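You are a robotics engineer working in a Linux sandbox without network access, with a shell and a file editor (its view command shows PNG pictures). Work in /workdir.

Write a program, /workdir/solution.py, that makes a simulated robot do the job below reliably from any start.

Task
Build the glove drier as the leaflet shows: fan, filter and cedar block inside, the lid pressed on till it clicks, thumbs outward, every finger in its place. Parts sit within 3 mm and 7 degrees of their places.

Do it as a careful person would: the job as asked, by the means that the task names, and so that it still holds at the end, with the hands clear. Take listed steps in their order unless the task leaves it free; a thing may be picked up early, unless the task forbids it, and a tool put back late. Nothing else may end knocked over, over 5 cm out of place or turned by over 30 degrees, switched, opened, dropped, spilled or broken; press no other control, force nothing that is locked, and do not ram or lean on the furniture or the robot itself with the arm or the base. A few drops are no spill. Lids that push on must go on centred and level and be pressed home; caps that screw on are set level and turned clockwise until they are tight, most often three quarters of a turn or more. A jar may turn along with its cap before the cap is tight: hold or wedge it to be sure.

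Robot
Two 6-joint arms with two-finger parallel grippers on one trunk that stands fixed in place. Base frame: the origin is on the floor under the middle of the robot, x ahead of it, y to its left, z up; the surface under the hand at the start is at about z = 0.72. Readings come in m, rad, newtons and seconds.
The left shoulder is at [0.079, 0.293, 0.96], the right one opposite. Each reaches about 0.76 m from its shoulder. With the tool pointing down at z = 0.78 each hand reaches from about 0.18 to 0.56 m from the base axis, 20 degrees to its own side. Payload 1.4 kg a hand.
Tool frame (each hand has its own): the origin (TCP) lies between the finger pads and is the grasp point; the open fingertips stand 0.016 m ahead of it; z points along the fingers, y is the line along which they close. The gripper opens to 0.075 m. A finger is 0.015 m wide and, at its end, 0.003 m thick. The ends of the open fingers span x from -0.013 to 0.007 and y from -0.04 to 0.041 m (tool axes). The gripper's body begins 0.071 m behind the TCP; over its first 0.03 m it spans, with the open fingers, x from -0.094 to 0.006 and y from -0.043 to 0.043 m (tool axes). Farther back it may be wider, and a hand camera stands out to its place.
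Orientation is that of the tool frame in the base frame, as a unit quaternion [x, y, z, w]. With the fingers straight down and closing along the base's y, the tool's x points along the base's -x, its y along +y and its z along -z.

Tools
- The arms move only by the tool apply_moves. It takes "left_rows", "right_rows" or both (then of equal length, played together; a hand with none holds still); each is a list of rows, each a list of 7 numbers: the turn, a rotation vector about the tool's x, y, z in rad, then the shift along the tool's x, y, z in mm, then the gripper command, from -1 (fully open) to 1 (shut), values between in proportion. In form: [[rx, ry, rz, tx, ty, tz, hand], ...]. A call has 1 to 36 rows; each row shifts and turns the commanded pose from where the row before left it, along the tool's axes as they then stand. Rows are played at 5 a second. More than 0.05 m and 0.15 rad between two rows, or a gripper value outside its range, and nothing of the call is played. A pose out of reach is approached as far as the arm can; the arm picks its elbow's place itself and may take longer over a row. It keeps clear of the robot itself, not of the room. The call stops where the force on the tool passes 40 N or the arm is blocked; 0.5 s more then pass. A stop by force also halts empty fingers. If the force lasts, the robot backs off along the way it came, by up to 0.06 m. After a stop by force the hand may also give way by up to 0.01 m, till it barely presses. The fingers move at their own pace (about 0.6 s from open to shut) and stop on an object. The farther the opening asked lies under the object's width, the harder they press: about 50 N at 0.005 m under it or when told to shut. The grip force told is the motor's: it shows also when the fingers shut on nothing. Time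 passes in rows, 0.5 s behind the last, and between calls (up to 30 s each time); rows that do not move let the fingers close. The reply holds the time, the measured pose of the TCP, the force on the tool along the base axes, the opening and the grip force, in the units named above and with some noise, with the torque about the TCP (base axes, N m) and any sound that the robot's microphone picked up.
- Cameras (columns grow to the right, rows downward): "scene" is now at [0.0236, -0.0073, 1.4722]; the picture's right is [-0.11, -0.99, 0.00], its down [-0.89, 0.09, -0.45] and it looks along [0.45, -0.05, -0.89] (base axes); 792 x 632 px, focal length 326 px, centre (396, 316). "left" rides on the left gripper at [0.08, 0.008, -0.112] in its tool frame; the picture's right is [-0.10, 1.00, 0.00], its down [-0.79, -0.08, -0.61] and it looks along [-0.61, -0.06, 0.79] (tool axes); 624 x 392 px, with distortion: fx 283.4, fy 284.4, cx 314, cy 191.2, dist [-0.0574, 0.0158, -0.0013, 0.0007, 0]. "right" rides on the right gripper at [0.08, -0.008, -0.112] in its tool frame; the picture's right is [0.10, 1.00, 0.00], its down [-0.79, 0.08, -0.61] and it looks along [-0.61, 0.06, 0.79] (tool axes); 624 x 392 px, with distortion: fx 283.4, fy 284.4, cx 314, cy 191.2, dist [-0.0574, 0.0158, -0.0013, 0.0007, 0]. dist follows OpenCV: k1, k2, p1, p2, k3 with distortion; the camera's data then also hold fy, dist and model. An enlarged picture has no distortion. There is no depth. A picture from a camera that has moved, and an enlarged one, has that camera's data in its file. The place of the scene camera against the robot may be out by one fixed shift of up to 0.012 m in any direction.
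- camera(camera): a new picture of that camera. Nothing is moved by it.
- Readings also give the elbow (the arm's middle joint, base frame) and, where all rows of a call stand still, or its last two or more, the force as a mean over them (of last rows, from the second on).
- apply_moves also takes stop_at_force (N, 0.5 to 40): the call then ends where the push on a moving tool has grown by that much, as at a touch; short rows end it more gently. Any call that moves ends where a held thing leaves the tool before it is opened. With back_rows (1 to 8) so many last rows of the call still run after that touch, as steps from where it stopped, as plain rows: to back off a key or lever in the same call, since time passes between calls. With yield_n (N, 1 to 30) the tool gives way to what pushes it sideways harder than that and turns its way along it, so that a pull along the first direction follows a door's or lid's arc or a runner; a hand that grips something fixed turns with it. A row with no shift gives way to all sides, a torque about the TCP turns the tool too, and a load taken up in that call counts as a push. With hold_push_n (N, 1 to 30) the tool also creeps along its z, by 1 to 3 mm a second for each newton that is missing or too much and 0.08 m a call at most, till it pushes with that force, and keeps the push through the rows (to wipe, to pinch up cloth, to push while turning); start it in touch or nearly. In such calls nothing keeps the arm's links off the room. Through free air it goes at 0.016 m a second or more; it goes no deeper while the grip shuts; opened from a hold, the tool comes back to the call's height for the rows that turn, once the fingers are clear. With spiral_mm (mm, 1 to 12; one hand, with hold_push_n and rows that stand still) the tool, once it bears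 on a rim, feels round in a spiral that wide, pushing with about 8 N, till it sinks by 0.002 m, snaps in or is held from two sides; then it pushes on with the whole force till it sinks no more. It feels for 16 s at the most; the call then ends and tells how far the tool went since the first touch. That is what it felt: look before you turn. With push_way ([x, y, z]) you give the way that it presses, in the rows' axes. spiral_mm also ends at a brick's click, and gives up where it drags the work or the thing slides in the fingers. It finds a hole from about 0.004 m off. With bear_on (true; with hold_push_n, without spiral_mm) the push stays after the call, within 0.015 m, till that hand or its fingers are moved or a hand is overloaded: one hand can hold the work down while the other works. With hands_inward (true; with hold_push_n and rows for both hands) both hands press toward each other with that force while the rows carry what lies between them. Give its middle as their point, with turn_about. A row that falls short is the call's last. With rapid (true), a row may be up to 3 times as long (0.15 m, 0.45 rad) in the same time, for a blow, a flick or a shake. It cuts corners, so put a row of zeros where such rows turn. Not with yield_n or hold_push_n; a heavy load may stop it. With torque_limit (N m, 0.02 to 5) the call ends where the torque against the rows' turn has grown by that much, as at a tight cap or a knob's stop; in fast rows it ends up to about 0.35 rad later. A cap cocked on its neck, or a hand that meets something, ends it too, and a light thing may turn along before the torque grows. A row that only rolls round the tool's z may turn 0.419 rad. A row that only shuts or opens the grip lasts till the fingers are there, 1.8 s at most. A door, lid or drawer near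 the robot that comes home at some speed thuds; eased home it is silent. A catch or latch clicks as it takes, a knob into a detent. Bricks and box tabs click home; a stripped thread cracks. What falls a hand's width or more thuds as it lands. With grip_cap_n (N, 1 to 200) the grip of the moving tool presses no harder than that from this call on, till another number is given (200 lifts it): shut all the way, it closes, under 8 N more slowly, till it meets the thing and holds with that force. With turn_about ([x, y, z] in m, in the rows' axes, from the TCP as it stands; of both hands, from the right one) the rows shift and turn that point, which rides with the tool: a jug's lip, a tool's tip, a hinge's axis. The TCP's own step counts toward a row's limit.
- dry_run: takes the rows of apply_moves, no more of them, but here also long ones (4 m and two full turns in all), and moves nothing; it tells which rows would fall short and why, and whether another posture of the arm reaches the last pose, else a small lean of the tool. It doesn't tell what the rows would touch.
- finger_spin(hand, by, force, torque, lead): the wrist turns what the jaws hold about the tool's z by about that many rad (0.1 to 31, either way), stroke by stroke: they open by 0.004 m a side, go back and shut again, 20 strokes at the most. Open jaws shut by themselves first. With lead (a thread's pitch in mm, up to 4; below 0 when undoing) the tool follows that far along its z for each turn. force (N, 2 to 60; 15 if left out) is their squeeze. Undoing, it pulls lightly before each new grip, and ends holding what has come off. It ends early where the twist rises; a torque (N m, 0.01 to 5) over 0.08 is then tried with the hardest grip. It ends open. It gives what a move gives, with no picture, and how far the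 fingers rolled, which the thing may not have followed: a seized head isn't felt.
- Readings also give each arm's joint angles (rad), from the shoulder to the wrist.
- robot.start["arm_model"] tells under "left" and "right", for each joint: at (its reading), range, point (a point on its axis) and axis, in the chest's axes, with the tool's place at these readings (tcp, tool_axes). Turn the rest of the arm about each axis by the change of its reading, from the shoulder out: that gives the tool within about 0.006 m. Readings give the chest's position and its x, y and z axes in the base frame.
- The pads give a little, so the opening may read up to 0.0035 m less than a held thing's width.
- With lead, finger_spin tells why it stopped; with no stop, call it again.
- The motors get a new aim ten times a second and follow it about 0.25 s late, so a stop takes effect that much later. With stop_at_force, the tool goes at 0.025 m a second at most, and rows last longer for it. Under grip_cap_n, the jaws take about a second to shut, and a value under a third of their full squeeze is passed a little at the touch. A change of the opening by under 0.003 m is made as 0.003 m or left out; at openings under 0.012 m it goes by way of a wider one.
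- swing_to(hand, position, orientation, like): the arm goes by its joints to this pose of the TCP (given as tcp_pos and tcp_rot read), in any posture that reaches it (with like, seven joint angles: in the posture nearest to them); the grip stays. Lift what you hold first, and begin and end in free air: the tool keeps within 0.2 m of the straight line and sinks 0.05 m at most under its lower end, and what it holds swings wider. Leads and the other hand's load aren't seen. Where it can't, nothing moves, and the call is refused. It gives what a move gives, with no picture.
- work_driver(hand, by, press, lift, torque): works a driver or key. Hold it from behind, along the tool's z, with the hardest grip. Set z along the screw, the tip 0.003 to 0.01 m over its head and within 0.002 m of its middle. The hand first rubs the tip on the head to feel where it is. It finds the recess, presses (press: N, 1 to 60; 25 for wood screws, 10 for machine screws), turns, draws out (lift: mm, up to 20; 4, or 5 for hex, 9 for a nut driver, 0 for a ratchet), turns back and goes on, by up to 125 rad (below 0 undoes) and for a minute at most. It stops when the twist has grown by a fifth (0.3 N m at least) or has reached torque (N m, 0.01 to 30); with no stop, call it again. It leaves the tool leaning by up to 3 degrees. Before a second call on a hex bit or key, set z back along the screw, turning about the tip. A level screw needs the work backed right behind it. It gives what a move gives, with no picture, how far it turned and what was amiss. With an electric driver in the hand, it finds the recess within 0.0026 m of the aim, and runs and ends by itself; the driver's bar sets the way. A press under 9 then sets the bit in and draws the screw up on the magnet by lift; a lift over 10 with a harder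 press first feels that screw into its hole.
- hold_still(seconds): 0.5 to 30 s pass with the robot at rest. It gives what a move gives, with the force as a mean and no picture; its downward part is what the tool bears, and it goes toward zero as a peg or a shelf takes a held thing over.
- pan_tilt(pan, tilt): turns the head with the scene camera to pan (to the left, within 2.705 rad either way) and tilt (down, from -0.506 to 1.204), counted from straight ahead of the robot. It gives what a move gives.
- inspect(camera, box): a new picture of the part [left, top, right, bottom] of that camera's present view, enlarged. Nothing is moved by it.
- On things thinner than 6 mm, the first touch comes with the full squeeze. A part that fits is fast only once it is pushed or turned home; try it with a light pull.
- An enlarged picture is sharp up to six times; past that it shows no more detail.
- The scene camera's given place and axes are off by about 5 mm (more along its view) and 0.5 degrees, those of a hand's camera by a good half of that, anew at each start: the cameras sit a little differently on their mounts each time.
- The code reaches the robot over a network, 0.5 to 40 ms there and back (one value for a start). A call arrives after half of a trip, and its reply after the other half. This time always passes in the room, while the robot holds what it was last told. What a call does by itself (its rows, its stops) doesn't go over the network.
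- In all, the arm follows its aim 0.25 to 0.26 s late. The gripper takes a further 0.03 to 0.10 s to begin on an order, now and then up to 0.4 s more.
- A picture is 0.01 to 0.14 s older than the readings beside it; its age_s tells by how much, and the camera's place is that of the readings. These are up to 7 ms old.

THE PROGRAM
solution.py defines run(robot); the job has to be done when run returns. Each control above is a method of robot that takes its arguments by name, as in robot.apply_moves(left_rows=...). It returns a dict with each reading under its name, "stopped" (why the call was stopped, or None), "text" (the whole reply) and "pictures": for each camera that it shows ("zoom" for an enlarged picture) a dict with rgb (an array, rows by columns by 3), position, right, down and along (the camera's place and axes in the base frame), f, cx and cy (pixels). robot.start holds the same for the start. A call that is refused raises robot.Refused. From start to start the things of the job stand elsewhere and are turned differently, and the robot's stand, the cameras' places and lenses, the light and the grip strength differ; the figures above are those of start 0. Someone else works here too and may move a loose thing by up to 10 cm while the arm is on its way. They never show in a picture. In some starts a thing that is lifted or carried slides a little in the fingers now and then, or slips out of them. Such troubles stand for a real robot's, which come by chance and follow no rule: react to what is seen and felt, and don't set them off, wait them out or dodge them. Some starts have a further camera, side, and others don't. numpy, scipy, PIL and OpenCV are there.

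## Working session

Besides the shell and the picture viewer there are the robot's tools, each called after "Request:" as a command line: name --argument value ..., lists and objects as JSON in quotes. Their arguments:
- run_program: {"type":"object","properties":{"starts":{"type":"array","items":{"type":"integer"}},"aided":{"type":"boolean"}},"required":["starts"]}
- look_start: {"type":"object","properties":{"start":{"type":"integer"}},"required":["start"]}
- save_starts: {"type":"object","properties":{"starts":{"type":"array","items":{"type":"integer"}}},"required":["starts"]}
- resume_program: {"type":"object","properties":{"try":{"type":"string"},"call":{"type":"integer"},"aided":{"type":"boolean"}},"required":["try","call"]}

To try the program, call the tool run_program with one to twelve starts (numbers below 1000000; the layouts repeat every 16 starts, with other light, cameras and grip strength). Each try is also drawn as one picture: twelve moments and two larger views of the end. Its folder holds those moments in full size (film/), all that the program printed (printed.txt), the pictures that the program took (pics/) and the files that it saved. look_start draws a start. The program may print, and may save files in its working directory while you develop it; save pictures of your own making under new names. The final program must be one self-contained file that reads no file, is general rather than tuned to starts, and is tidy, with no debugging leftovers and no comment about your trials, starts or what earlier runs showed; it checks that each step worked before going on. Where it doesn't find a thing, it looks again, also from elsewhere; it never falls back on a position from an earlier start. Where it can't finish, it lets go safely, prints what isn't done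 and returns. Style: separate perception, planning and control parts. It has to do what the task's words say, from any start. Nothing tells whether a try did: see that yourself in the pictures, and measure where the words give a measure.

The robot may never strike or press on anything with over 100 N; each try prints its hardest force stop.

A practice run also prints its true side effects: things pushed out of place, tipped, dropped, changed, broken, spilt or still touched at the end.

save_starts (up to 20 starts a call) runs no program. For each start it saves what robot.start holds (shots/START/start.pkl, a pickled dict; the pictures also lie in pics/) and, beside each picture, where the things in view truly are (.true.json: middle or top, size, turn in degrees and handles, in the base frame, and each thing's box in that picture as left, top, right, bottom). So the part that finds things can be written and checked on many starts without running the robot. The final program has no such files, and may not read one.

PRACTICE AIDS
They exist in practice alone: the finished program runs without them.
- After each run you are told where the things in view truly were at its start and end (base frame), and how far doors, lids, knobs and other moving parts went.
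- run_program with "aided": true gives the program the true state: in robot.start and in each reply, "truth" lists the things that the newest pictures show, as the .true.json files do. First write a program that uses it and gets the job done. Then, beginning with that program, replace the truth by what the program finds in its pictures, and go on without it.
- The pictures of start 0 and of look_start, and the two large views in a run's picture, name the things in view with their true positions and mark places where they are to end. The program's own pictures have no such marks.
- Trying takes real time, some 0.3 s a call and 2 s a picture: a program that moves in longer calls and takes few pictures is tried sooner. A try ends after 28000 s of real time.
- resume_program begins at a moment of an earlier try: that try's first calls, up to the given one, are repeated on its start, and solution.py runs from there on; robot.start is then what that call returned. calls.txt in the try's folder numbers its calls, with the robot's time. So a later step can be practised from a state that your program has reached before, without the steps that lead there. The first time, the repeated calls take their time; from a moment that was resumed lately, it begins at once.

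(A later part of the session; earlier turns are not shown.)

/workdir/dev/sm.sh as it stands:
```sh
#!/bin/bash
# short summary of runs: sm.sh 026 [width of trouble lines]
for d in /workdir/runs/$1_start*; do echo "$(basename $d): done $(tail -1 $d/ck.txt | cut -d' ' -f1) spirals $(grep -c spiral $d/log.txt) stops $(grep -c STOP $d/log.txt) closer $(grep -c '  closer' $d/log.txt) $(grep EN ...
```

Request:
run_program --starts '[108,109,110,111,113,116,117,121,122,119,120,123]' --aided true

```text
start 108: the program ran to its end; ended at 1458 s after 1397 calls; force stops 0; side effects: none; picture: runs/038_start108/film.png
truly, at the start (base frame, m): glove drier base middle [0.47, -0.05, 0.752], turned -90.0 degrees; fan wheel middle [0.266, 0.231, 0.741], turned -159.0 degrees; air filter middle [0.355, -0.431, 0.744], turned -45.0 degrees; cedar block middle [0.27, -0.338, 0.741], turned -100.0 degrees; wrist tube middle [0.374, 0.411, 0.754], turned 106.0 degrees; drier palm middle [0.44, 0.194, 0.768], turned -105.0 degrees; little finger tube middle [0.505, 0.113, 0.754], turned 59.0 degrees; medium finger tube middle [0.456, 0.352, 0.761], turned 26.0 degrees; long finger tube middle [0.525, 0.145, 0.766], turned -90.0 degrees; medium finger tube middle [0.558, 0.254, 0.761], turned 36.0 degrees; thumb tube middle [0.256, 0.321, 0.753], turned -172.0 degrees; wrist tube middle [0.348, -0.346, 0.758], turned 120.0 degrees; drier palm middle [0.62, -0.413, 0.734], turned -92.0 degrees; little finger tube middle [0.39, -0.257, 0.754], turned 132.0 degrees; medium finger tube middle [0.59, -0.03, 0.752], turned -90.0 degrees; long finger tube middle [0.525, -0.445, 0.766], turned -90.0 degrees
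truly, at the end (base frame, m): glove drier base middle [0.47, -0.05, 0.752], turned -90.0 degrees; fan wheel middle [0.471, -0.051, 0.753], turned 83.0 degrees; wrist tube middle [0.471, 0.022, 0.809], turned -90.0 degrees; drier palm middle [0.47, 0.035, 0.859], turned 90.0 degrees; little finger tube middle [0.47, -0.014, 0.907], turned 101.0 degrees; medium finger tube middle [0.47, 0.01, 0.914], turned 13.0 degrees; long finger tube middle [0.47, 0.034, 0.92], turned -106.0 degrees; medium finger tube middle [0.471, 0.058, 0.914], turned 3.0 degrees; thumb tube middle [0.47, 0.086, 0.882], turned -82.0 degrees; wrist tube middle [0.47, -0.122, 0.809], turned -90.0 degrees; drier palm middle [0.469, -0.135, 0.859], turned -90.0 degrees; little finger tube middle [0.47, -0.086, 0.907], turned 147.0 degrees; medium finger tube middle [0.469, -0.157, 0.914], turned -90.0 degrees; long finger tube middle [0.469, -0.134, 0.92], turned -1.0 degrees; medium finger tube middle [0.47, -0.11, 0.914], turned -175.0 degrees; thumb tube middle [0.469, -0.185, 0.882], turned 175.0 degrees

start 109: the program ran to its end; ended at 1745 s after 1616 calls; force stops 0; side effects: none; picture: runs/038_start109/film.png
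truly, at the start (base frame, m): glove drier base middle [0.42, 0.0, 0.752], turned -90.0 degrees; fan wheel middle [0.236, 0.378, 0.741], turned -72.0 degrees; air filter middle [0.412, -0.434, 0.744], turned 136.0 degrees; cedar block middle [0.308, -0.417, 0.741], turned -116.0 degrees; wrist tube middle [0.555, 0.391, 0.754], turned 140.0 degrees; drier palm middle [0.392, 0.22, 0.768], turned -51.0 degrees; little finger tube middle [0.567, 0.169, 0.745], turned -104.0 degrees; medium finger tube middle [0.221, 0.282, 0.761], turned 112.0 degrees; long finger tube middle [0.475, 0.195, 0.766], turned -90.0 degrees; medium finger tube middle [0.505, 0.046, 0.761], turned -18.0 degrees; thumb tube middle [0.418, 0.434, 0.753], turned -127.0 degrees; wrist tube middle [0.322, -0.223, 0.758], turned -62.0 degrees; drier palm middle [0.213, -0.473, 0.759], turned -128.0 degrees; little finger tube middle [0.522, -0.436, 0.754], turned -169.0 degrees; medium finger tube middle [0.511, -0.055, 0.761], turned -70.0 degrees; long finger tube middle [0.475, -0.395, 0.766], turned -90.0 degrees
truly, at the end (base frame, m): glove drier base middle [0.422, -0.001, 0.752], turned -90.0 degrees; fan wheel middle [0.422, -0.001, 0.753], turned -60.0 degrees; wrist tube middle [0.423, 0.072, 0.809], turned 90.0 degrees; drier palm middle [0.422, -0.086, 0.859], turned -92.0 degrees; little finger tube middle [0.423, 0.036, 0.907], turned -133.0 degrees; medium finger tube middle [0.423, 0.06, 0.914], turned -98.0 degrees; long finger tube middle [0.423, 0.084, 0.92], turned -121.0 degrees; medium finger tube middle [0.422, 0.108, 0.914], turned -17.0 degrees; thumb tube middle [0.422, 0.135, 0.882], turned 23.0 degrees; wrist tube middle [0.422, -0.073, 0.809], turned 89.0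 degrees; drier palm middle [0.423, 0.085, 0.859], turned 91.0 degrees; little finger tube middle [0.423, -0.037, 0.907], turned -128.0 degrees; medium finger tube middle [0.423, -0.061, 0.914], turned -56.0 degrees; long finger tube middle [0.421, -0.085, 0.92], turned 88.0 degrees; medium finger tube middle [0.421, -0.109, 0.914], turned 6.0 degrees; thumb tube middle [0.42, -0.136, 0.882], turned -99.0 degrees

start 110: the program ran to its end; ended at 1129 s after 1082 calls; force stops 0; side effects: none; picture: runs/038_start110/film.png
truly, at the start (base frame, m): glove drier base middle [0.42, -0.05, 0.752], turned -90.0 degrees; fan wheel middle [0.299, 0.192, 0.741], turned -77.0 degrees; air filter middle [0.394, -0.483, 0.744], turned 179.0 degrees; cedar block middle [0.29, -0.374, 0.741], turned 169.0 degrees; wrist tube middle [0.524, 0.305, 0.758], turned 96.0 degrees; drier palm middle [0.219, 0.367, 0.768], turned -128.0 degrees; little finger tube middle [0.522, 0.128, 0.754], turned 53.0 degrees; medium finger tube middle [0.37, 0.378, 0.761], turned 85.0 degrees; long finger tube middle [0.475, 0.145, 0.766], turned -90.0 degrees; medium finger tube middle [0.516, 0.009, 0.761], turned -131.0 degrees; thumb tube middle [0.341, 0.32, 0.753], turned 169.0 degrees; wrist tube middle [0.207, -0.232, 0.758], turned -50.0 degrees; drier palm middle [0.378, -0.263, 0.768], turned -1.0 degrees; little finger tube middle [0.396, -0.373, 0.754], turned -173.0 degrees; medium finger tube middle [0.504, -0.114, 0.761], turned -25.0 degrees; long finger tube middle [0.475, -0.445, 0.766], turned -90.0 degrees
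truly, at the end (base frame, m): glove drier base middle [0.42, -0.05, 0.752], turned -90.0 degrees; fan wheel middle [0.42, -0.05, 0.753], turned 13.0 degrees; air filter middle [0.419, -0.13, 0.752], turned -90.0 degrees; cedar block middle [0.42, 0.038, 0.749], turned 90.0 degrees; wrist tube middle [0.42, 0.022, 0.809], turned 91.0 degrees; drier palm middle [0.42, 0.035, 0.859], turned 92.0 degrees; little finger tube middle [0.422, -0.014, 0.907], turned 52.0 degrees; medium finger tube middle [0.421, 0.01, 0.914], turned 163.0 degrees; long finger tube middle [0.419, 0.034, 0.92], turned -105.0 degrees; medium finger tube middle [0.419, 0.058, 0.914], turned -85.0 degrees; thumb tube middle [0.418, 0.086, 0.882], turned -115.0 degrees; wrist tube middle [0.42, -0.122, 0.809], turned -91.0 degrees; drier palm middle [0.42, -0.135, 0.859], turned -92.0 degrees; little finger tube middle [0.422, -0.086, 0.907], turned 21.0 degrees; medium finger tube middle [0.421, -0.109, 0.914], turned -27.0 degrees; long finger tube middle [0.42, -0.133, 0.92], turned 74.0 degrees

start 111: the program ran to its end; ended at 1459 s after 1293 calls; force stops 0; side effects: none; picture: runs/038_start111/film.png
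truly, at the start (base frame, m): glove drier base middle [0.47, 0.0, 0.752], turned -90.0 degrees; fan wheel middle [0.365, 0.413, 0.741], turned 20.0 degrees; air filter middle [0.369, -0.163, 0.744], turned 95.0 degrees; cedar block middle [0.31, -0.202, 0.741], turned 4.0 degrees; wrist tube middle [0.313, 0.288, 0.758], turned -6.0 degrees; drier palm middle [0.407, 0.22, 0.768], turned -110.0 degrees; little finger tube middle [0.594, 0.145, 0.745], turned -123.0 degrees; medium finger tube middle [0.263, 0.333, 0.761], turned -67.0 degrees; long finger tube middle [0.525, 0.195, 0.766], turned -90.0 degrees; medium finger tube middle [0.611, 0.233, 0.732], turned 73.0 degrees; thumb tube middle [0.606, 0.381, 0.729], turned 83.0 degrees; wrist tube middle [0.439, -0.414, 0.758], turned -65.0 degrees; drier palm middle [0.562, -0.496, 0.734], turned -173.0 degrees; little finger tube middle [0.324, -0.413, 0.754], turned -103.0 degrees; medium finger tube middle [0.624, -0.301, 0.752], turned 89.0 degrees; long finger tube middle [0.525, -0.395, 0.766], turned -90.0 degrees
truly, at the end (base frame, m): glove drier base middle [0.471, 0.0, 0.752], turned -90.0 degrees; fan wheel middle [0.471, 0.0, 0.753], turned -114.0 degrees; air filter middle [0.471, -0.08, 0.752], turned 90.0 degrees; cedar block middle [0.471, 0.089, 0.749], turned 90.0 degrees; wrist tube middle [0.471, 0.072, 0.809], turned 89.0 degrees; drier palm middle [0.471, 0.085, 0.859], turned 88.0 degrees; little finger tube middle [0.47, 0.036, 0.907], turned -104.0 degrees; medium finger tube middle [0.471, 0.06, 0.914], turned 6.0 degrees; long finger tube middle [0.471, 0.084, 0.92], turned -122.0 degrees; medium finger tube middle [0.471, -0.107, 0.914], turned -137.0 degrees; thumb tube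 middle [0.471, -0.135, 0.882], turned -92.0 degrees; wrist tube middle [0.471, -0.071, 0.809], turned -90.0 degrees; drier palm middle [0.471, -0.085, 0.859], turned -91.0 degrees; little finger tube middle [0.472, -0.035, 0.907], turned 47.0 degrees; medium finger tube middle [0.471, -0.059, 0.914], turned 179.0 degrees; long finger tube middle [0.471, -0.083, 0.92], turned 31.0 degrees

start 113: the program ran to its end; ended at 1382 s after 1417 calls; force stops 0; side effects: none; picture: runs/038_start113/film.png
truly, at the start (base frame, m): glove drier base middle [0.42, -0.1, 0.752], turned -90.0 degrees; fan wheel middle [0.369, 0.139, 0.741], turned -14.0 degrees; air filter middle [0.428, -0.499, 0.744], turned 171.0 degrees; cedar block middle [0.182, -0.364, 0.738], turned 98.0 degrees; wrist tube middle [0.231, 0.227, 0.758], turned 166.0 degrees; drier palm middle [0.247, 0.33, 0.768], turned -173.0 degrees; little finger tube middle [0.546, 0.207, 0.745], turned 111.0 degrees; medium finger tube middle [0.217, 0.175, 0.761], turned 180.0 degrees; long finger tube middle [0.475, 0.095, 0.766], turned -90.0 degrees; medium finger tube middle [0.51, 0.171, 0.761], turned -155.0 degrees; thumb tube middle [0.295, 0.182, 0.753], turned -61.0 degrees; wrist tube middle [0.375, -0.291, 0.758], turned 162.0 degrees; drier palm middle [0.375, -0.414, 0.768], turned -90.0 degrees; little finger tube middle [0.368, -0.508, 0.754], turned 3.0 degrees; medium finger tube middle [0.514, 0.006, 0.761], turned -121.0 degrees; long finger tube middle [0.475, -0.495, 0.766], turned -90.0 degrees
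truly, at the end (base frame, m): glove drier base middle [0.421, -0.1, 0.752], turned -90.0 degrees; fan wheel middle [0.42, -0.1, 0.753], turned -44.0 degrees; wrist tube middle [0.42, -0.028, 0.809], turned 90.0 degrees; drier palm middle [0.42, -0.014, 0.859], turned 91.0 degrees; little finger tube middle [0.421, -0.064, 0.907], turned 112.0 degrees; medium finger tube middle [0.42, -0.039, 0.914], turned -29.0 degrees; long finger tube middle [0.42, -0.016, 0.92], turned -104.0 degrees; medium finger tube middle [0.42, 0.009, 0.914], turned -155.0 degrees; thumb tube middle [0.42, 0.036, 0.882], turned 14.0 degrees; wrist tube middle [0.42, -0.172, 0.809], turned -89.0 degrees; drier palm middle [0.421, -0.185, 0.859], turned -87.0 degrees; little finger tube middle [0.419, -0.136, 0.907], turned 67.0 degrees; medium finger tube middle [0.42, -0.16, 0.914], turned -103.0 degrees; long finger tube middle [0.421, -0.184, 0.92], turned 32.0 degrees; medium finger tube middle [0.422, -0.207, 0.914], turned 39.0 degrees; thumb tube middle [0.423, -0.235, 0.882], turned -32.0 degrees

start 116: the program ran to its end; ended at 1501 s after 1569 calls; force stops 0; side effects: none; picture: runs/038_start116/film.png
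truly, at the start (base frame, m): glove drier base middle [0.42, -0.05, 0.752], turned -90.0 degrees; fan wheel middle [0.202, 0.211, 0.741], turned -95.0 degrees; air filter middle [0.252, -0.44, 0.744], turned -166.0 degrees; cedar block middle [0.198, -0.239, 0.741], turned -7.0 degrees; wrist tube middle [0.294, 0.302, 0.758], turned -102.0 degrees; drier palm middle [0.289, 0.186, 0.768], turned 74.0 degrees; little finger tube middle [0.5, -0.051, 0.754], turned 37.0 degrees; medium finger tube middle [0.252, 0.398, 0.752], turned 153.0 degrees; long finger tube middle [0.475, 0.145, 0.766], turned -90.0 degrees; medium finger tube middle [0.483, 0.257, 0.761], turned -96.0 degrees; thumb tube middle [0.344, 0.306, 0.753], turned 105.0 degrees; wrist tube middle [0.358, -0.231, 0.758], turned 57.0 degrees; drier palm middle [0.397, -0.555, 0.734], turned 174.0 degrees; little finger tube middle [0.252, -0.266, 0.754], turned -175.0 degrees; medium finger tube middle [0.526, -0.299, 0.761], turned 28.0 degrees; long finger tube middle [0.475, -0.445, 0.766], turned -90.0 degrees
truly, at the end (base frame, m): glove drier base middle [0.42, -0.05, 0.752], turned -90.0 degrees; fan wheel middle [0.42, -0.05, 0.753], turned -110.0 degrees; cedar block middle [0.42, 0.038, 0.749], turned -90.0 degrees; wrist tube middle [0.421, 0.022, 0.809], turned 90.0 degrees; drier palm middle [0.421, 0.035, 0.859], turned 89.0 degrees; little finger tube middle [0.42, -0.014, 0.907], turned 33.0 degrees; medium finger tube middle [0.421, 0.01, 0.914], turned -131.0 degrees; long finger tube middle [0.421, 0.034, 0.92], turned -124.0 degrees; medium finger tube middle [0.421, 0.058, 0.914], turned -66.0 degrees; thumb tube middle [0.422, 0.086, 0.882], turned 179.0 degrees; wrist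 tube middle [0.42, -0.122, 0.809], turned 91.0 degrees; drier palm middle [0.421, -0.135, 0.859], turned -88.0 degrees; little finger tube middle [0.419, -0.086, 0.907], turned 108.0 degrees; medium finger tube middle [0.42, -0.11, 0.914], turned 50.0 degrees; long finger tube middle [0.421, -0.133, 0.92], turned 78.0 degrees; medium finger tube middle [0.421, -0.158, 0.914], turned 138.0 degrees

start 117: the program ran to its end; ended at 1404 s after 1497 calls; force stops 0; side effects: none; picture: runs/038_start117/film.png
truly, at the start (base frame, m): glove drier base middle [0.42, 0.05, 0.752], turned -90.0 degrees; fan wheel middle [0.23, 0.422, 0.741], turned -32.0 degrees; air filter middle [0.258, -0.137, 0.744], turned -123.0 degrees; cedar block middle [0.182, -0.262, 0.738], turned -82.0 degrees; wrist tube middle [0.291, 0.315, 0.758], turned -79.0 degrees; drier palm middle [0.36, 0.391, 0.769], turned -82.0 degrees; little finger tube middle [0.521, 0.218, 0.754], turned -113.0 degrees; medium finger tube middle [0.294, 0.417, 0.761], turned -165.0 degrees; long finger tube middle [0.475, 0.245, 0.766], turned -90.0 degrees; medium finger tube middle [0.555, 0.259, 0.752], turned -90.0 degrees; thumb tube middle [0.514, 0.444, 0.753], turned -15.0 degrees; wrist tube middle [0.317, -0.206, 0.758], turned -168.0 degrees; drier palm middle [0.375, -0.364, 0.768], turned -97.0 degrees; little finger tube middle [0.455, -0.398, 0.745], turned 168.0 degrees; medium finger tube middle [0.517, 0.097, 0.761], turned 52.0 degrees; long finger tube middle [0.475, -0.345, 0.766], turned -90.0 degrees
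truly, at the end (base frame, m): glove drier base middle [0.42, 0.051, 0.752], turned -90.0 degrees; fan wheel middle [0.42, 0.051, 0.753], turned 12.0 degrees; air filter middle [0.419, -0.029, 0.752], turned -90.0 degrees; wrist tube middle [0.42, 0.123, 0.809], turned -90.0 degrees; drier palm middle [0.42, 0.137, 0.859], turned 90.0 degrees; little finger tube middle [0.42, 0.087, 0.907], turned -146.0 degrees; medium finger tube middle [0.42, 0.111, 0.914], turned -119.0 degrees; long finger tube middle [0.419, 0.135, 0.92], turned 90.0 degrees; medium finger tube middle [0.42, 0.159, 0.914], turned -121.0 degrees; thumb tube middle [0.419, 0.187, 0.882], turned -44.0 degrees; wrist tube middle [0.42, -0.021, 0.809], turned -91.0 degrees; drier palm middle [0.42, -0.034, 0.859], turned -91.0 degrees; little finger tube middle [0.421, 0.015, 0.907], turned -57.0 degrees; medium finger tube middle [0.42, -0.009, 0.914], turned 64.0 degrees; long finger tube middle [0.42, -0.033, 0.92], turned 90.0 degrees; medium finger tube middle [0.419, -0.057, 0.914], turned 133.0 degrees

start 121: the program ran to its end; ended at 1207 s after 1227 calls; force stops 0; side effects: none; picture: runs/038_start121/film.png
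truly, at the start (base frame, m): glove drier base middle [0.42, -0.05, 0.752], turned -90.0 degrees; fan wheel middle [0.22, 0.23, 0.741], turned -4.0 degrees; air filter middle [0.23, -0.277, 0.744], turned -67.0 degrees; cedar block middle [0.425, -0.399, 0.741], turned 55.0 degrees; wrist tube middle [0.386, 0.137, 0.758], turned -147.0 degrees; drier palm middle [0.377, 0.375, 0.768], turned 110.0 degrees; little finger tube middle [0.556, 0.249, 0.727], turned 88.0 degrees; medium finger tube middle [0.508, 0.312, 0.761], turned 137.0 degrees; long finger tube middle [0.475, 0.145, 0.766], turned -90.0 degrees; medium finger tube middle [0.523, 0.123, 0.761], turned -20.0 degrees; thumb tube middle [0.232, 0.332, 0.753], turned -62.0 degrees; wrist tube middle [0.322, -0.298, 0.758], turned 83.0 degrees; drier palm middle [0.389, -0.218, 0.768], turned 0.0 degrees; little finger tube middle [0.277, -0.219, 0.754], turned -66.0 degrees; medium finger tube middle [0.546, -0.06, 0.752], turned 52.0 degrees; long finger tube middle [0.475, -0.445, 0.766], turned -90.0 degrees
truly, at the end (base frame, m): glove drier base middle [0.421, -0.05, 0.752], turned -90.0 degrees; fan wheel middle [0.421, -0.05, 0.753], turned -79.0 degrees; wrist tube middle [0.421, 0.021, 0.809], turned 90.0 degrees; drier palm middle [0.421, 0.035, 0.859], turned 89.0 degrees; little finger tube middle [0.421, -0.086, 0.907], turned -7.0 degrees; medium finger tube middle [0.42, 0.009, 0.914], turned -43.0 degrees; long finger tube middle [0.421, 0.033, 0.92], turned -105.0 degrees; medium finger tube middle [0.421, 0.057, 0.914], turned -6.0 degrees; thumb tube middle [0.422, 0.085, 0.882], turned -62.0 degrees; wrist tube middle [0.421, -0.122, 0.809], turned 89.0 degrees; drier palm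 middle [0.42, -0.135, 0.859], turned -92.0 degrees; little finger tube middle [0.42, -0.015, 0.907], turned 144.0 degrees; medium finger tube middle [0.421, -0.11, 0.914], turned 50.0 degrees; long finger tube middle [0.42, -0.133, 0.92], turned 43.0 degrees; medium finger tube middle [0.42, -0.157, 0.914], turned -144.0 degrees; thumb tube middle [0.419, -0.186, 0.882], turned 53.0 degrees

start 122: the program ran to its end; ended at 1617 s after 1619 calls; force stops 0; side effects: none; picture: runs/038_start122/film.png
truly, at the start (base frame, m): glove drier base middle [0.42, -0.05, 0.752], turned -90.0 degrees; fan wheel middle [0.313, 0.237, 0.741], turned 85.0 degrees; air filter middle [0.201, -0.356, 0.744], turned -9.0 degrees; cedar block middle [0.366, -0.496, 0.74], turned 136.0 degrees; wrist tube middle [0.195, 0.28, 0.758], turned -19.0 degrees; drier palm middle [0.505, 0.447, 0.734], turned 9.0 degrees; little finger tube middle [0.555, 0.238, 0.727], turned 90.0 degrees; medium finger tube middle [0.317, 0.141, 0.761], turned 98.0 degrees; long finger tube middle [0.475, 0.145, 0.766], turned -90.0 degrees; medium finger tube middle [0.51, 0.131, 0.761], turned -83.0 degrees; thumb tube middle [0.51, 0.346, 0.753], turned 108.0 degrees; wrist tube middle [0.299, -0.229, 0.758], turned -61.0 degrees; drier palm middle [0.33, -0.352, 0.768], turned -90.0 degrees; little finger tube middle [0.252, -0.397, 0.754], turned 173.0 degrees; medium finger tube middle [0.504, -0.124, 0.761], turned -122.0 degrees; long finger tube middle [0.475, -0.445, 0.766], turned -90.0 degrees
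truly, at the end (base frame, m): glove drier base middle [0.42, -0.05, 0.752], turned -90.0 degrees; fan wheel middle [0.42, -0.05, 0.753], turned 161.0 degrees; wrist tube middle [0.421, 0.022, 0.809], turned -92.0 degrees; drier palm middle [0.419, -0.135, 0.859], turned -91.0 degrees; little finger tube middle [0.42, -0.086, 0.907], turned 92.0 degrees; medium finger tube middle [0.42, 0.01, 0.914], turned 158.0 degrees; long finger tube middle [0.422, 0.033, 0.92], turned -123.0 degrees; medium finger tube middle [0.423, 0.057, 0.914], turned -72.0 degrees; thumb tube middle [0.424, 0.085, 0.882], turned 76.0 degrees; wrist tube middle [0.419, -0.122, 0.809], turned -91.0 degrees; drier palm middle [0.421, 0.035, 0.859], turned 87.0 degrees; little finger tube middle [0.419, -0.014, 0.907], turned -42.0 degrees; medium finger tube middle [0.419, -0.157, 0.914], turned -123.0 degrees; long finger tube middle [0.419, -0.133, 0.92], turned 59.0 degrees; medium finger tube middle [0.419, -0.109, 0.914], turned 154.0 degrees; thumb tube middle [0.418, -0.185, 0.882], turned -12.0 degrees

start 119: the program ran to its end; ended at 2790 s after 2257 calls; force stops 0; side effects: none; picture: runs/038_start119/film.png
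truly, at the start (base frame, m): glove drier base middle [0.47, 0.0, 0.752], turned -90.0 degrees; fan wheel middle [0.267, 0.395, 0.741], turned -172.0 degrees; air filter middle [0.309, -0.416, 0.744], turned -112.0 degrees; cedar block middle [0.439, -0.2, 0.741], turned -168.0 degrees; wrist tube middle [0.388, 0.275, 0.758], turned 151.0 degrees; drier palm middle [0.451, 0.407, 0.768], turned -87.0 degrees; little finger tube middle [0.588, 0.03, 0.745], turned 150.0 degrees; medium finger tube middle [0.388, 0.473, 0.728], turned -176.0 degrees; long finger tube middle [0.525, 0.195, 0.766], turned -90.0 degrees; medium finger tube middle [0.466, 0.234, 0.761], turned -76.0 degrees; thumb tube middle [0.212, 0.291, 0.729], turned 86.0 degrees; wrist tube middle [0.255, -0.352, 0.758], turned 69.0 degrees; drier palm middle [0.423, -0.437, 0.768], turned -88.0 degrees; little finger tube middle [0.353, -0.339, 0.754], turned -169.0 degrees; medium finger tube middle [0.611, -0.008, 0.737], turned -82.0 degrees; long finger tube middle [0.525, -0.395, 0.766], turned -90.0 degrees
truly, at the end (base frame, m): glove drier base middle [0.471, 0.0, 0.752], turned -90.0 degrees; fan wheel middle [0.471, 0.0, 0.753], turned 39.0 degrees; cedar block middle [0.471, 0.089, 0.749], turned -90.0 degrees; wrist tube middle [0.472, 0.072, 0.809], turned 90.0 degrees; drier palm middle [0.472, 0.086, 0.859], turned 89.0 degrees; little finger tube middle [0.471, 0.036, 0.907], turned 136.0 degrees; medium finger tube middle [0.471, -0.107, 0.914], turned -147.0 degrees; long finger tube middle [0.472, 0.084, 0.92], turned -152.0 degrees; medium finger tube middle [0.472, 0.06, 0.914], turned -78.0 degrees; thumb tube middle [0.47, -0.135, 0.882], turned -178.0 degrees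; wrist tube middle [0.471, -0.072, 0.809], turned -91.0 degrees; drier palm middle [0.471, -0.085, 0.859], turned -92.0 degrees; little finger tube middle [0.472, -0.035, 0.907], turned -57.0 degrees; medium finger tube middle [0.034, -0.188, 0.054], turned 161.0 degrees; long finger tube middle [0.525, -0.395, 0.766], turned -90.0 degrees; medium finger tube middle [0.473, 0.108, 0.914], turned -147.0 degrees

start 120: the program ran to its end; ended at 1192 s after 1167 calls; force stops 0; side effects: none; picture: runs/038_start120/film.png
truly, at the start (base frame, m): glove drier base middle [0.426, -0.034, 0.752], turned -89.0 degrees; fan wheel middle [0.248, 0.216, 0.741], turned -115.0 degrees; air filter middle [0.334, -0.24, 0.744], turned 180.0 degrees; cedar block middle [0.237, -0.44, 0.741], turned -27.0 degrees; wrist tube middle [0.393, 0.394, 0.758], turned 121.0 degrees; drier palm middle [0.329, 0.336, 0.768], turned -89.0 degrees; little finger tube middle [0.47, 0.198, 0.754], turned 76.0 degrees; medium finger tube middle [0.257, 0.316, 0.761], turned -98.0 degrees; long finger tube middle [0.478, 0.162, 0.766], turned -89.0 degrees; medium finger tube middle [0.523, 0.236, 0.761], turned -158.0 degrees; thumb tube middle [0.383, 0.17, 0.753], turned 149.0 degrees; wrist tube middle [0.244, -0.286, 0.758], turned -156.0 degrees; drier palm middle [0.386, -0.264, 0.768], turned -105.0 degrees; little finger tube middle [0.343, -0.445, 0.754], turned -106.0 degrees; medium finger tube middle [0.629, -0.357, 0.752], turned -118.0 degrees; long finger tube middle [0.488, -0.428, 0.766], turned -89.0 degrees
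truly, at the end (base frame, m): glove drier base middle [0.427, -0.034, 0.752], turned -89.0 degrees; air filter middle [0.429, -0.113, 0.752], turned 91.0 degrees; wrist tube middle [0.426, 0.038, 0.809], turned 92.0 degrees; drier palm middle [0.426, 0.051, 0.859], turned 92.0 degrees; little finger tube middle [0.427, 0.002, 0.907], turned 106.0 degrees; medium finger tube middle [0.426, 0.026, 0.914], turned -22.0 degrees; long finger tube middle [0.426, 0.05, 0.92], turned -102.0 degrees; medium finger tube middle [0.425, 0.074, 0.914], turned -172.0 degrees; thumb tube middle [0.424, 0.102, 0.882], turned -166.0 degrees; wrist tube middle [0.428, -0.105, 0.809], turned -88.0 degrees; drier palm middle [0.429, -0.118, 0.859], turned -88.0 degrees; little finger tube middle [0.427, -0.069, 0.907], turned 46.0 degrees; medium finger tube middle [0.43, -0.141, 0.914], turned -146.0 degrees; long finger tube middle [0.429, -0.117, 0.92], turned 60.0 degrees; medium finger tube middle [0.428, -0.093, 0.914], turned -53.0 degrees; thumb tube middle [0.431, -0.169, 0.882], turned 63.0 degrees

start 123: the program ran to its end; ended at 1283 s after 1203 calls; force stops 0; side effects: none; picture: runs/038_start123/film.png
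truly, at the start (base frame, m): glove drier base middle [0.47, 0.0, 0.752], turned -90.0 degrees; fan wheel middle [0.592, 0.406, 0.738], turned 166.0 degrees; air filter middle [0.27, -0.335, 0.744], turned -19.0 degrees; cedar block middle [0.286, -0.447, 0.739], turned -81.0 degrees; wrist tube middle [0.521, 0.401, 0.758], turned -100.0 degrees; drier palm middle [0.413, 0.219, 0.768], turned 146.0 degrees; little finger tube middle [0.607, 0.226, 0.728], turned -94.0 degrees; medium finger tube middle [0.408, 0.311, 0.761], turned -79.0 degrees; long finger tube middle [0.525, 0.195, 0.766], turned -90.0 degrees; medium finger tube middle [0.6, 0.161, 0.752], turned -122.0 degrees; thumb tube middle [0.457, 0.332, 0.753], turned 59.0 degrees; wrist tube middle [0.375, -0.285, 0.758], turned 69.0 degrees; drier palm middle [0.457, -0.356, 0.768], turned -79.0 degrees; little finger tube middle [0.354, -0.339, 0.754], turned 53.0 degrees; medium finger tube middle [0.565, -0.044, 0.761], turned 148.0 degrees; long finger tube middle [0.525, -0.395, 0.766], turned -90.0 degrees
truly, at the end (base frame, m): glove drier base middle [0.471, 0.0, 0.752], turned -90.0 degrees; fan wheel middle [0.471, 0.0, 0.753], turned 136.0 degrees; air filter middle [0.471, -0.079, 0.752], turned -90.0 degrees; wrist tube middle [0.471, 0.072, 0.809], turned -90.0 degrees; drier palm middle [0.471, 0.086, 0.859], turned 91.0 degrees; little finger tube middle [0.472, -0.036, 0.907], turned -112.0 degrees; medium finger tube middle [0.471, 0.06, 0.914], turned -17.0 degrees; long finger tube middle [0.471, 0.084, 0.92], turned -119.0 degrees; medium finger tube middle [0.47, 0.108, 0.914], turned -121.0 degrees; thumb tube middle [0.47, 0.136, 0.882], turned 89.0 degrees; wrist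 tube middle [0.471, -0.072, 0.809], turned 89.0 degrees; drier palm middle [0.471, -0.085, 0.859], turned -92.0 degrees; little finger tube middle [0.472, 0.036, 0.907], turned 25.0 degrees; medium finger tube middle [0.472, -0.059, 0.914], turned 146.0 degrees; long finger tube middle [0.471, -0.083, 0.92], turned 160.0 degrees; medium finger tube middle [0.47, -0.107, 0.914], turned -18.0 degrees
```

```bash
cd /workdir; dev/sm.sh 038 130 12
```

```text
038_start108: done 18 spirals 4 stops 4 closer 6 END t=1458 real 2799 cpu 377 {'a
 t=293 cedar block: the cedar block isn't seen where it was
 t=301 the cedar block isn't where it was
 t=1458 the glove drier is built
038_start109: done 18 spirals 9 stops 0 closer 11 END t=1745 real 3359 cpu 363 {'a
 t=368 filter: the filter has shifted in the fingers
 t=476 filter: the filter has shifted in the fingers
 t=585 filter: the filter has shifted in the fingers
 t=775 lid: the lid isn't seen where it was
 t=783 the lid isn't where it was
 t=1079 left palm: the left arm was stopped: stopped in row 8 (left hand): the held thing left the tool; the commanded pose is n
 t=1745 the glove drier is built
038_start110: done 18 spirals 5 stops 1 closer 2 END t=1129 real 2412 cpu 256 {'a
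 t=1129 the glove drier is built
038_start111: done 18 spirals 7 stops 3 closer 10 END t=1459 real 2886 cpu 345 {'a
 t=544 left palm: the left arm was stopped: stopped in row 5 (left hand): the held thing left the tool; the commanded pose is no
 t=1111 the thumb isn't where it was
 t=1459 the glove drier is built
038_start113: done 18 spirals 4 stops 4 closer 7 END t=1382 real 2706 cpu 307 {'a
 t=141 the thumb isn't where it was
 t=666 right wrist tube: the right wrist tube has shifted in the fingers
 t=1382 the glove drier is built
038_start116: done 18 spirals 6 stops 5 closer 5 END t=1501 real 3030 cpu 352 {'a
 t=122 the palm isn't where it was
 t=557 lid: the lid isn't seen where it was
 t=565 the lid isn't where it was
 t=1501 the glove drier is built
038_start117: done 18 spirals 2 stops 3 closer 2 END t=1404 real 2728 cpu 296 {'a
 t=416 filter: the filter has shifted in the fingers
 t=590 fan: the left arm was stopped: out of reach
 t=1404 the glove drier is built
038_start119: done 16 spirals 13 stops 4 closer 107 END t=2790 real 4935 cpu 612 {'a
 t=1366 right ring finger: the right ring finger doesn't enter its seat
 t=1398 the medium finger isn't where it was
 t=1526 right ring finger: the right ring finger has shifted in the fingers
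 t=1563 the medium finger isn't where it was
 t=1696 right ring finger: the right ring finger doesn't enter its seat
 t=1891 the medium finger isn't where it was
 t=2343 right ring finger: it can't be found
 t=2388 no closer look: no hand can look there
 t=2433 right ring finger: it can't be found
 t=2480 no closer look: no hand can look there
 t=2526 right ring finger: it can't be found
 t=2568 no closer look: no hand can look there
038_start120: done 18 spirals 6 stops 0 closer 0 END t=1192 real 2590 cpu 264 {'a
 t=368 lid: the lid doesn't sit right
 t=1060 right index finger: the drier isn't seen where it was
 t=1192 the glove drier is built
038_start121: done 18 spirals 4 stops 3 closer 4 END t=1208 real 2418 cpu 264 {'a
 t=1208 the glove drier is built
038_start122: done 18 spirals 9 stops 4 closer 9 END t=1617 real 3261 cpu 362 {'a
 t=762 right palm: the left arm was stopped: stopped in row 7 (left hand): the held thing left the tool; the commanded pose is n
 t=861 right palm: the drier isn't seen where it was
 t=867 freeing the left hand: there is nowhere to put the palm as it is held
 t=1370 the little finger isn't where it was
 t=1617 the glove drier is built
038_start123: done 18 spirals 8 stops 1 closer 4 END t=1283 real 2677 cpu 303 {'a
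 t=1200 right middle finger: the right arm was stopped: stopped in row 20 (right hand): the held thing left the tool; the comman
 t=1283 the glove drier is built
```

```bash
cd /workdir; awk '/== right ring finger/{f=1} f' runs/038_start119/log.txt | cut -c1-190 | head -90
```

```text
== right ring finger t=1229 medium finger@[311.0 209.1 737.1] right z[-0.8 0.0 -0.6] y[0.0 1.0 0.0]  cpu 27
   [142] tool 2.7/0.2 ag 0.59 0.53/320 d 1.3/0.2  e-t[-2.3 8.7 0.1] y-30.0 t90
   [143] tool 0.2/0.1 ag 0.58 0.49/320 d 0.4/0.0  e-t[-2.7 8.6 0.0] y-30.0 t90
   [144] tool 0.6/0.1 ag 0.63 0.44/254 d 0.3/0.5  e-t[-2.6 9.0 -0.3] y-30.0 t90
   [145] tool 1.0/0.3 ag 0.82 0.73/250 d 0.4/0.2 p[1.1 0.9 31.6] r[0.0 0.1 -0.2] e-t[-0.9 11.4 4.9] y136.0 t179
   [146] tool 0.2/0.1 ag 0.82 0.75/250 d 0.1/0.1 p[-0.9 0.7 24.2] r[0.1 0.8 -0.4] e-t[-1.1 11.6 5.7] y136.0 t179
   [147] tool 0.4/0.2 ag 0.84 0.70/254 d 0.4/0.1 p[-1.0 0.8 21.7] r[-2.8 0.1 0.2] e-t[-1.0 10.8 5.2] y137.0 t179
   [148] tool 0.7/0.2 ag 0.86 0.71/250 d 0.6/0.2 p[-1.5 -1.9 30.2] r[-0.8 0.1 0.3] e-t[-0.9 11.1 5.6] y137.0 t179
   [149] tool 0.3/0.1 ag 0.84 0.75/250 d 0.1/0.0 p[-0.4 -0.4 25.1] r[-0.3 -0.0 0.2] e-t[-0.7 11.7 5.0] y137.0 t179
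   spiral 2 p[-0.1 -2.3 21.7] r[-1.1 -0.6 0.3] -> p[-1.9 -7.3 22.7] r[-3.5 -0.3 0.5] [0.6, -0.4, 3.4]  
   [150] tool 0.6/0.2 ag 0.73 0.73/250 d 0.4/0.3 p[-2.1 -8.7 21.7] r[-3.3 -0.8 3.6] e-t[-0.6 11.3 4.2] y137.0 t176
   [151] tool 0.3/0.1 ag 0.86 0.71/254 d 0.4/0.1 p[-0.6 -7.4 30.7] r[-3.6 -0.7 2.9] e-t[-0.3 11.2 4.1] y137.0 t176
   [152] tool 0.4/0.1 ag 0.82 0.72/250 d 0.1/0.1 p[-1.0 1.0 23.2] r[-0.2 0.7 0.4] e-t[-1.5 10.8 4.2] y134.0 t179
   spiral 2 p[0.1 -1.6 21.9] r[-1.2 0.2 0.7] -> p[0.1 -6.0 21.9] r[-4.0 -0.1 1.6] [-4.7, -0.6, 2.5]  
   [153] tool 1.3/0.3 ag 0.85 0.73/258 d 0.3/0.1 p[-0.5 -0.5 22.1] r[-6.5 0.1 1.4] e-t[-0.1 10.6 4.4] y135.0 t176
   [154] tool 0.5/0.1 ag 0.84 0.70/258 d 0.2/0.0 p[-0.3 -5.1 30.2] r[-4.2 -0.8 1.5] e-t[-0.5 11.3 4.6] y135.0 t176
   [155] tool 0.7/0.2 ag 0.78 0.72/252 d 0.1/0.0 p[-0.6 0.1 24.1] r[-0.1 0.0 -0.5] e-t[-0.7 11.4 4.7] y134.0 t179
   spiral 2 p[-0.2 -1.9 22.3] r[-0.9 -0.4 -0.2] -> p[-1.8 -9.6 23.4] r[-4.6 -0.4 -0.2] [1.4, -1.8, 2.9]  
   [156] tool 1.1/0.1 ag 0.74 0.67/262 d 0.7/0.1 p[-2.3 -7.8 22.4] r[-4.3 -0.3 2.3] e-t[-0.7 10.7 5.0] y134.0 t175
   [157] tool 0.3/0.1 ag 0.84 0.68/266 d 0.5/0.1 p[-2.3 -8.9 33.0] r[-4.8 0.8 -0.5] e-t[-0.9 10.5 5.2] y134.0 t175
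!! t=1366 right ring finger: the right ring finger doesn't enter its seat
   [158] tool 0.9/0.0 ag 0.83 0.75/256 d 0.3/0.2 p[-1.9 -8.9 58.3] r[-4.9 1.4 -0.5] e-t[-0.4 10.4 5.5] y134.0 t175
   [159] tool 1.0/0.4 ag 0.60 0.58/260 d 0.1/0.1 p[-1.7 1.0 19.8] r[0.2 -0.4 0.3] e-t[-1.3 12.4 7.8] y164.0 t179
   [160] tool 0.4/0.2 ag 0.64 0.69/320 d 4.1/0.1  e-t[-3.1 16.8 0.2] y163.0 t180
  confirms medium finger False 0.02 1.0
  confirms medium finger True 0.5 1.0
!! t=1398 the medium finger isn't where it was
  TRUE medium finger tube [292.9 -87.5 761.0] rel [-178.0 -99.0 32.6] tilt 180
  over medium finger 0.81 [294.7 -86.9 761.0] tilt 0
   [161] tool 0.7/0.2 ag 0.94
  closer [294.7 -86.9 761.0] medium finger -> medium finger 0.68 [291.8 -86.7 761.0] tilt 0 e-t[-1.2 12.3 0.0] y163.0 t180
== right ring finger t=1418 medium finger@[291.8 -86.7 761.0] right z[-0.4 0.0 -0.9] y[-0.0 -1.0 -0.0]  cpu 4
   [162] tool 1.7/0.1 ag 0.66 0.57/320 d 2.2/0.1  e-t[0.7 13.4 0.1] y163.0 t180
   [163] tool 0.8/0.1 ag 0.66 0.50/320 d 0.5/0.1  e-t[1.2 13.2 0.1] y163.0 t180
   [164] tool 1.8/0.1 ag 0.67 0.47/320 d 3.1/1.5  e-t[1.3 16.1 1.0] y163.0 t180
   [165] tool 1.0/0.2 ag 0.81 0.54/316 d 2.7/1.2 p[2.5 2.3 34.4] r[1.6 0.0 -0.0] e-t[-0.4 11.8 2.7] y148.0 t178
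   [166] tool 0.6/0.1 ag 0.77 0.51/312 d 0.4/0.1 p[0.2 -0.4 31.2] r[0.3 -0.0 0.0] e-t[-0.3 10.8 3.8] y148.0 t179
   [167] tool 0.5/0.1 ag 0.73 0.51/314 d 0.8/0.4 p[-0.5 -0.5 23.0] r[-0.4 0.3 -0.0] e-t[-0.5 11.4 4.3] y148.0 t180
   [168] tool 0.4/0.1 ag 0.73 0.55/314 d 0.2/0.1 p[0.2 -0.2 20.4] r[-0.5 0.3 0.1] e-t[-0.7 11.3 3.4] y148.0 t179
   [169] tool 0.6/0.1 ag 0.78 0.54/316 d 0.3/0.4 p[-0.5 -0.6 29.9] r[0.0 -0.2 0.2] e-t[-0.2 10.8 3.3] y148.0 t179
   [170] tool 0.3/0.0 ag 0.74 0.52/316 d 0.5/0.3 p[-0.4 -0.4 21.8] r[-0.4 0.1 -0.0] e-t[-1.3 10.4 4.1] y148.0 t179
   spiral 2 p[-1.2 -0.9 20.3] r[-0.4 0.1 0.0] -> p[-0.3 -2.1 20.0] r[-0.8 -0.0 -0.2] [-4.0, -3.2, 1.0]  
   [171] tool 1.3/0.2 ag 0.73 0.55/320 d 0.1/0.8 p[-0.6 -0.2 20.4] r[-1.4 0.2 -0.3] e-t[-0.3 10.6 3.7] y148.0 t180
   [172] tool 0.7/0.1 ag 0.74 0.46/318 d 1.4/2.2 p[0.5 0.1 32.7] r[0.6 -1.2 -0.3] e-t[0.5 11.3 5.0] y148.0 t180
   [173] tool 0.6/0.0 ag 0.75 0.50/320 d 0.4/0.5 p[-0.2 -0.4 22.4] r[-0.4 0.1 -0.2] e-t[-1.5 11.2 3.6] y148.0 t179
   spiral 2 p[-1.0 -1.0 20.9] r[-0.5 0.1 -0.2] -> p[-1.7 -2.6 20.6] r[-1.3 0.3 0.2] [-5.1, -2.4, 2.9]  
   [174] tool 0.9/0.2 ag 0.74 0.53/320 d 0.6/0.4 p[-1.1 -1.3 21.1] r[-2.0 1.7 0.4] e-t[-0.4 10.8 3.9] y149.0 t178
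   [175] tool 0.4/0.1 ag 0.74 0.46/290 d 5.9/3.9 p[-1.1 -1.1 38.1] r[0.5 -2.6 0.5] e-t[1.2 11.6 10.2] y149.0 t178
!! t=1526 right ring finger: the right ring finger has shifted in the fingers
   [176] tool 0.4/0.1 ag 0.76 0.38/300 d 0.4/0.8 p[-0.6 -0.7 63.4] r[1.3 -2.7 0.5] e-t[0.9 12.6 9.5] y149.0 t179
   [177] tool 1.2/0.1 ag 0.57 0.32/310 d 0.2/0.4 p[-2.2 -1.8 22.7] r[-0.4 -0.1 -0.5] e-t[0.9 14.9 12.7] y164.0 t176
   [178] tool 0.6/0.1 ag 0.65 0.57/320 d 4.5/0.0  e-t[1.3 7.8 -0.0] y164.0 t180
  confirms medium finger True 0.49 1.0
  confirms medium finger False 0.03 1.0
!! t=1563 the medium finger isn't where it was
  TRUE medium finger tube [291.0 13.6 761.0] rel [-181.0 2.0 32.4] tilt 180
  over medium finger 0.81 [292.3 14.0 761.0] tilt 0
   [179] tool 0.6/0.2 ag 0.80
  closer [292.3 14.0 761.0] medium finger -> medium finger 0.71 [287.3 13.9 761.0] tilt 0 e-t[-2.7 11.9 -0.0] y164.0 t180
== right ring finger t=1581 medium finger@[287.3 13.9 761.0] right z[-0.3 0.0 -1.0] y[0.0 1.0 0.0]  cpu 5
   [180] tool 1.3/0.4 ag 0.63 0.42/320 d 4.9/0.1  e-t[2.2 11.7 0.1] y164.0 t180
   [181] tool 0.3/0.1 ag 0.66 0.48/320 d 0.2/0.2  e-t[2.2 11.5 0.2] y164.0 t180
   [182] tool 0.2/0.1 ag 0.70 0.46/240 d 2.4/0.3  e-t[0.6 11.7 2.4] y164.0 t180
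   [183] tool 0.4/0.1 ag 0.85 0.66/246 d 3.0/0.4 p[-0.8 -0.6 34.9] r[0.4 -0.1 0.2] e-t[-0.5 11.0 4.5] y118.0 t180
   [184] tool 0.4/0.1 ag 0.83 0.64/238 d 0.1/0.1 p[-0.3 1.0 31.4] r[0.4 0.2 -0.3] e-t[-0.0 11.3 4.9] y133.0 t180
   [185] tool 0.6/0.1 ag 0.85 0.66/234 d 0.2/0.2 p[-0.4 -0.7 23.9] r[-0.2 0.1 0.1] e-t[0.1 11.6 4.7] y133.0 t180
   [186] tool 0.3/0.1 ag 0.84 0.64/244 d 0.1/0.1 p[-0.2 -0.6 21.8] r[-0.3 -0.1 -0.0] e-t[-0.2 10.9 4.4] y133.0 t179
   [187] tool 0.4/0.0 ag 0.87 0.70/244 d 0.3/0.2 p[-0.4 -1.1 31.1] r[-0.2 -0.5 -0.0] e-t[0.6 11.1 4.6] y133.0 t179
   [188] tool 0.5/0.1 ag 0.83 0.62/234 d 0.5/0.2 p[-0.4 0.3 23.6] r[0.1 0.5 -0.1] e-t[-0.1 11.0 4.4] y133.0 t180
   spiral 2 p[0.0 0.0 21.0] r[0.2 0.1 -0.1] -> p[1.7 -2.6 20.7] r[-1.8 -0.4 0.2] [-5.4, -1.3, -0.2]  
   [189] tool 1.7/0.1 ag 0.84 0.64/234 d 0.6/0.1 p[0.6 -1.3 21.8] r[-2.1 -0.6 -0.1] e-t[0.1 11.2 4.6] y133.0 t178
   [190] tool 0.2/0.0 ag 0.86 0.72/234 d 0.4/0.1 p[0.8 -1.3 33.8] r[-2.1 -0.8 -0.1] e-t[0.2 11.0 4.7] y133.0 t178
   [191] tool 0.6/0.1 ag 0.84 0.63/240 d 0.2/0.2 p[-0.1 -0.9 24.2] r[0.1 0.1 0.2] e-t[-0.6 10.7 5.6] y133.0 t180
   [192] tool 0.2/0.1 ag 0.82 0.61/250 d 0.5/0.2 p[0.1 -0.7 21.4] r[-2.1 -0.1 0.2] e-t[-0.6 11.1 4.3] y133.0 t179
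   [193] tool 0.3/0.0 ag 0.84 0.64/246 d 0.1/0.1 p[0.6 -3.9 31.7] r[-0.2 -0.4 0.1] e-t[0.3 11.0 4.4] y133.0 t179
   [194] tool 0.8/0.1 ag 0.84 0.62/240 d 0.3/0.1 p[-1.7 0.8 24.6] r[-0.1 0.5 0.1] e-t[0.1 11.4 4.3] y133.0 t180
   spiral 2 p[-0.9 -2.1 21.4] r[-1.0 -0.4 0.0] -> p[-0.1 -4.5 22.2] r[-2.8 -1.3 -0.2] [-5.4, -2.3, 0.8]  
   [195] tool 0.7/0.2 ag 0.88 0.68/244 d 0.6/0.0 p[0.9 -2.6 22.5] r[-3.4 -1.2 0.0] e-t[-0.6 11.4 5.4] y133.0 t176
   [196] tool 0.5/0.1 ag 0.87 0.70/246 d 0.3/0.3 p[-1.0 -3.3 32.0] r[-3.3 -2.0 -0.1] e-t[0.1 10.7 5.1] y133.0 t176
!! t=1696 right ring finger: the right ring finger doesn't enter its seat
   [197] tool 0.5/0.1 ag 0.80 0.68/240 d 0.1/0.2 p[-6.3 -5.3 58.4] r[-4.0 -0.6 -0.0] e-t[-0.3 11.3 5.5] y133.0 t176
   [198] tool 1.4/0.2 ag 0.74 0.67/234 d 1.2/0.1 p[-0.3 -2.0 22.0] r[0.0 -0.0 0.0] e-t[-1.1 12.5 6.0] y164.0 t180
   [199] tool 1.1/0.1 ag 0.66 0.48/320 d 2.8/0.1  e-t[2.0 12.5 0.1] y163.0 t180
  confirms medium finger True 0.48 1.0
== right ring finger t=1732 medium finger@[294.0 12.5 761.1] right z[-0.4 0.0 -0.9] y[-0.0 -1.0 -0.0]  cpu 5
   [200] tool 1.9/0.1 ag 0.61 0.56/320 d 0.8/0.1  e-t[1.3 12.7 0.1] y163.0 t180
   [201] tool 0.9/0.1 ag 0.64 0.56/320 d 0.4/0.1  e-t[1.7 12.9 -0.0] y163.0 t180
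   [202] tool 1.2/0.1 ag 0.63 0.51/320 d 23.5/2.1  e-t[2.0 12.0 -24.6] y163.0 t179
   [203] tool 0.7/0.1 ag 0.82 0.33/320 d 3.4/1.9 p[-2.5 -1.1 32.1] r[-0.7 1.7 -0.4] e-t[1.6 12.0 -25.6] y117.0 t178
   [204] tool 0.3/0.1 ag 0.82 0.38/320 d 0.8/0.4 p[0.8 -0.7 24.6] r[-0.3 -0.3 0.2] e-t[0.5 11.8 -25.1] y118.0 t180
```

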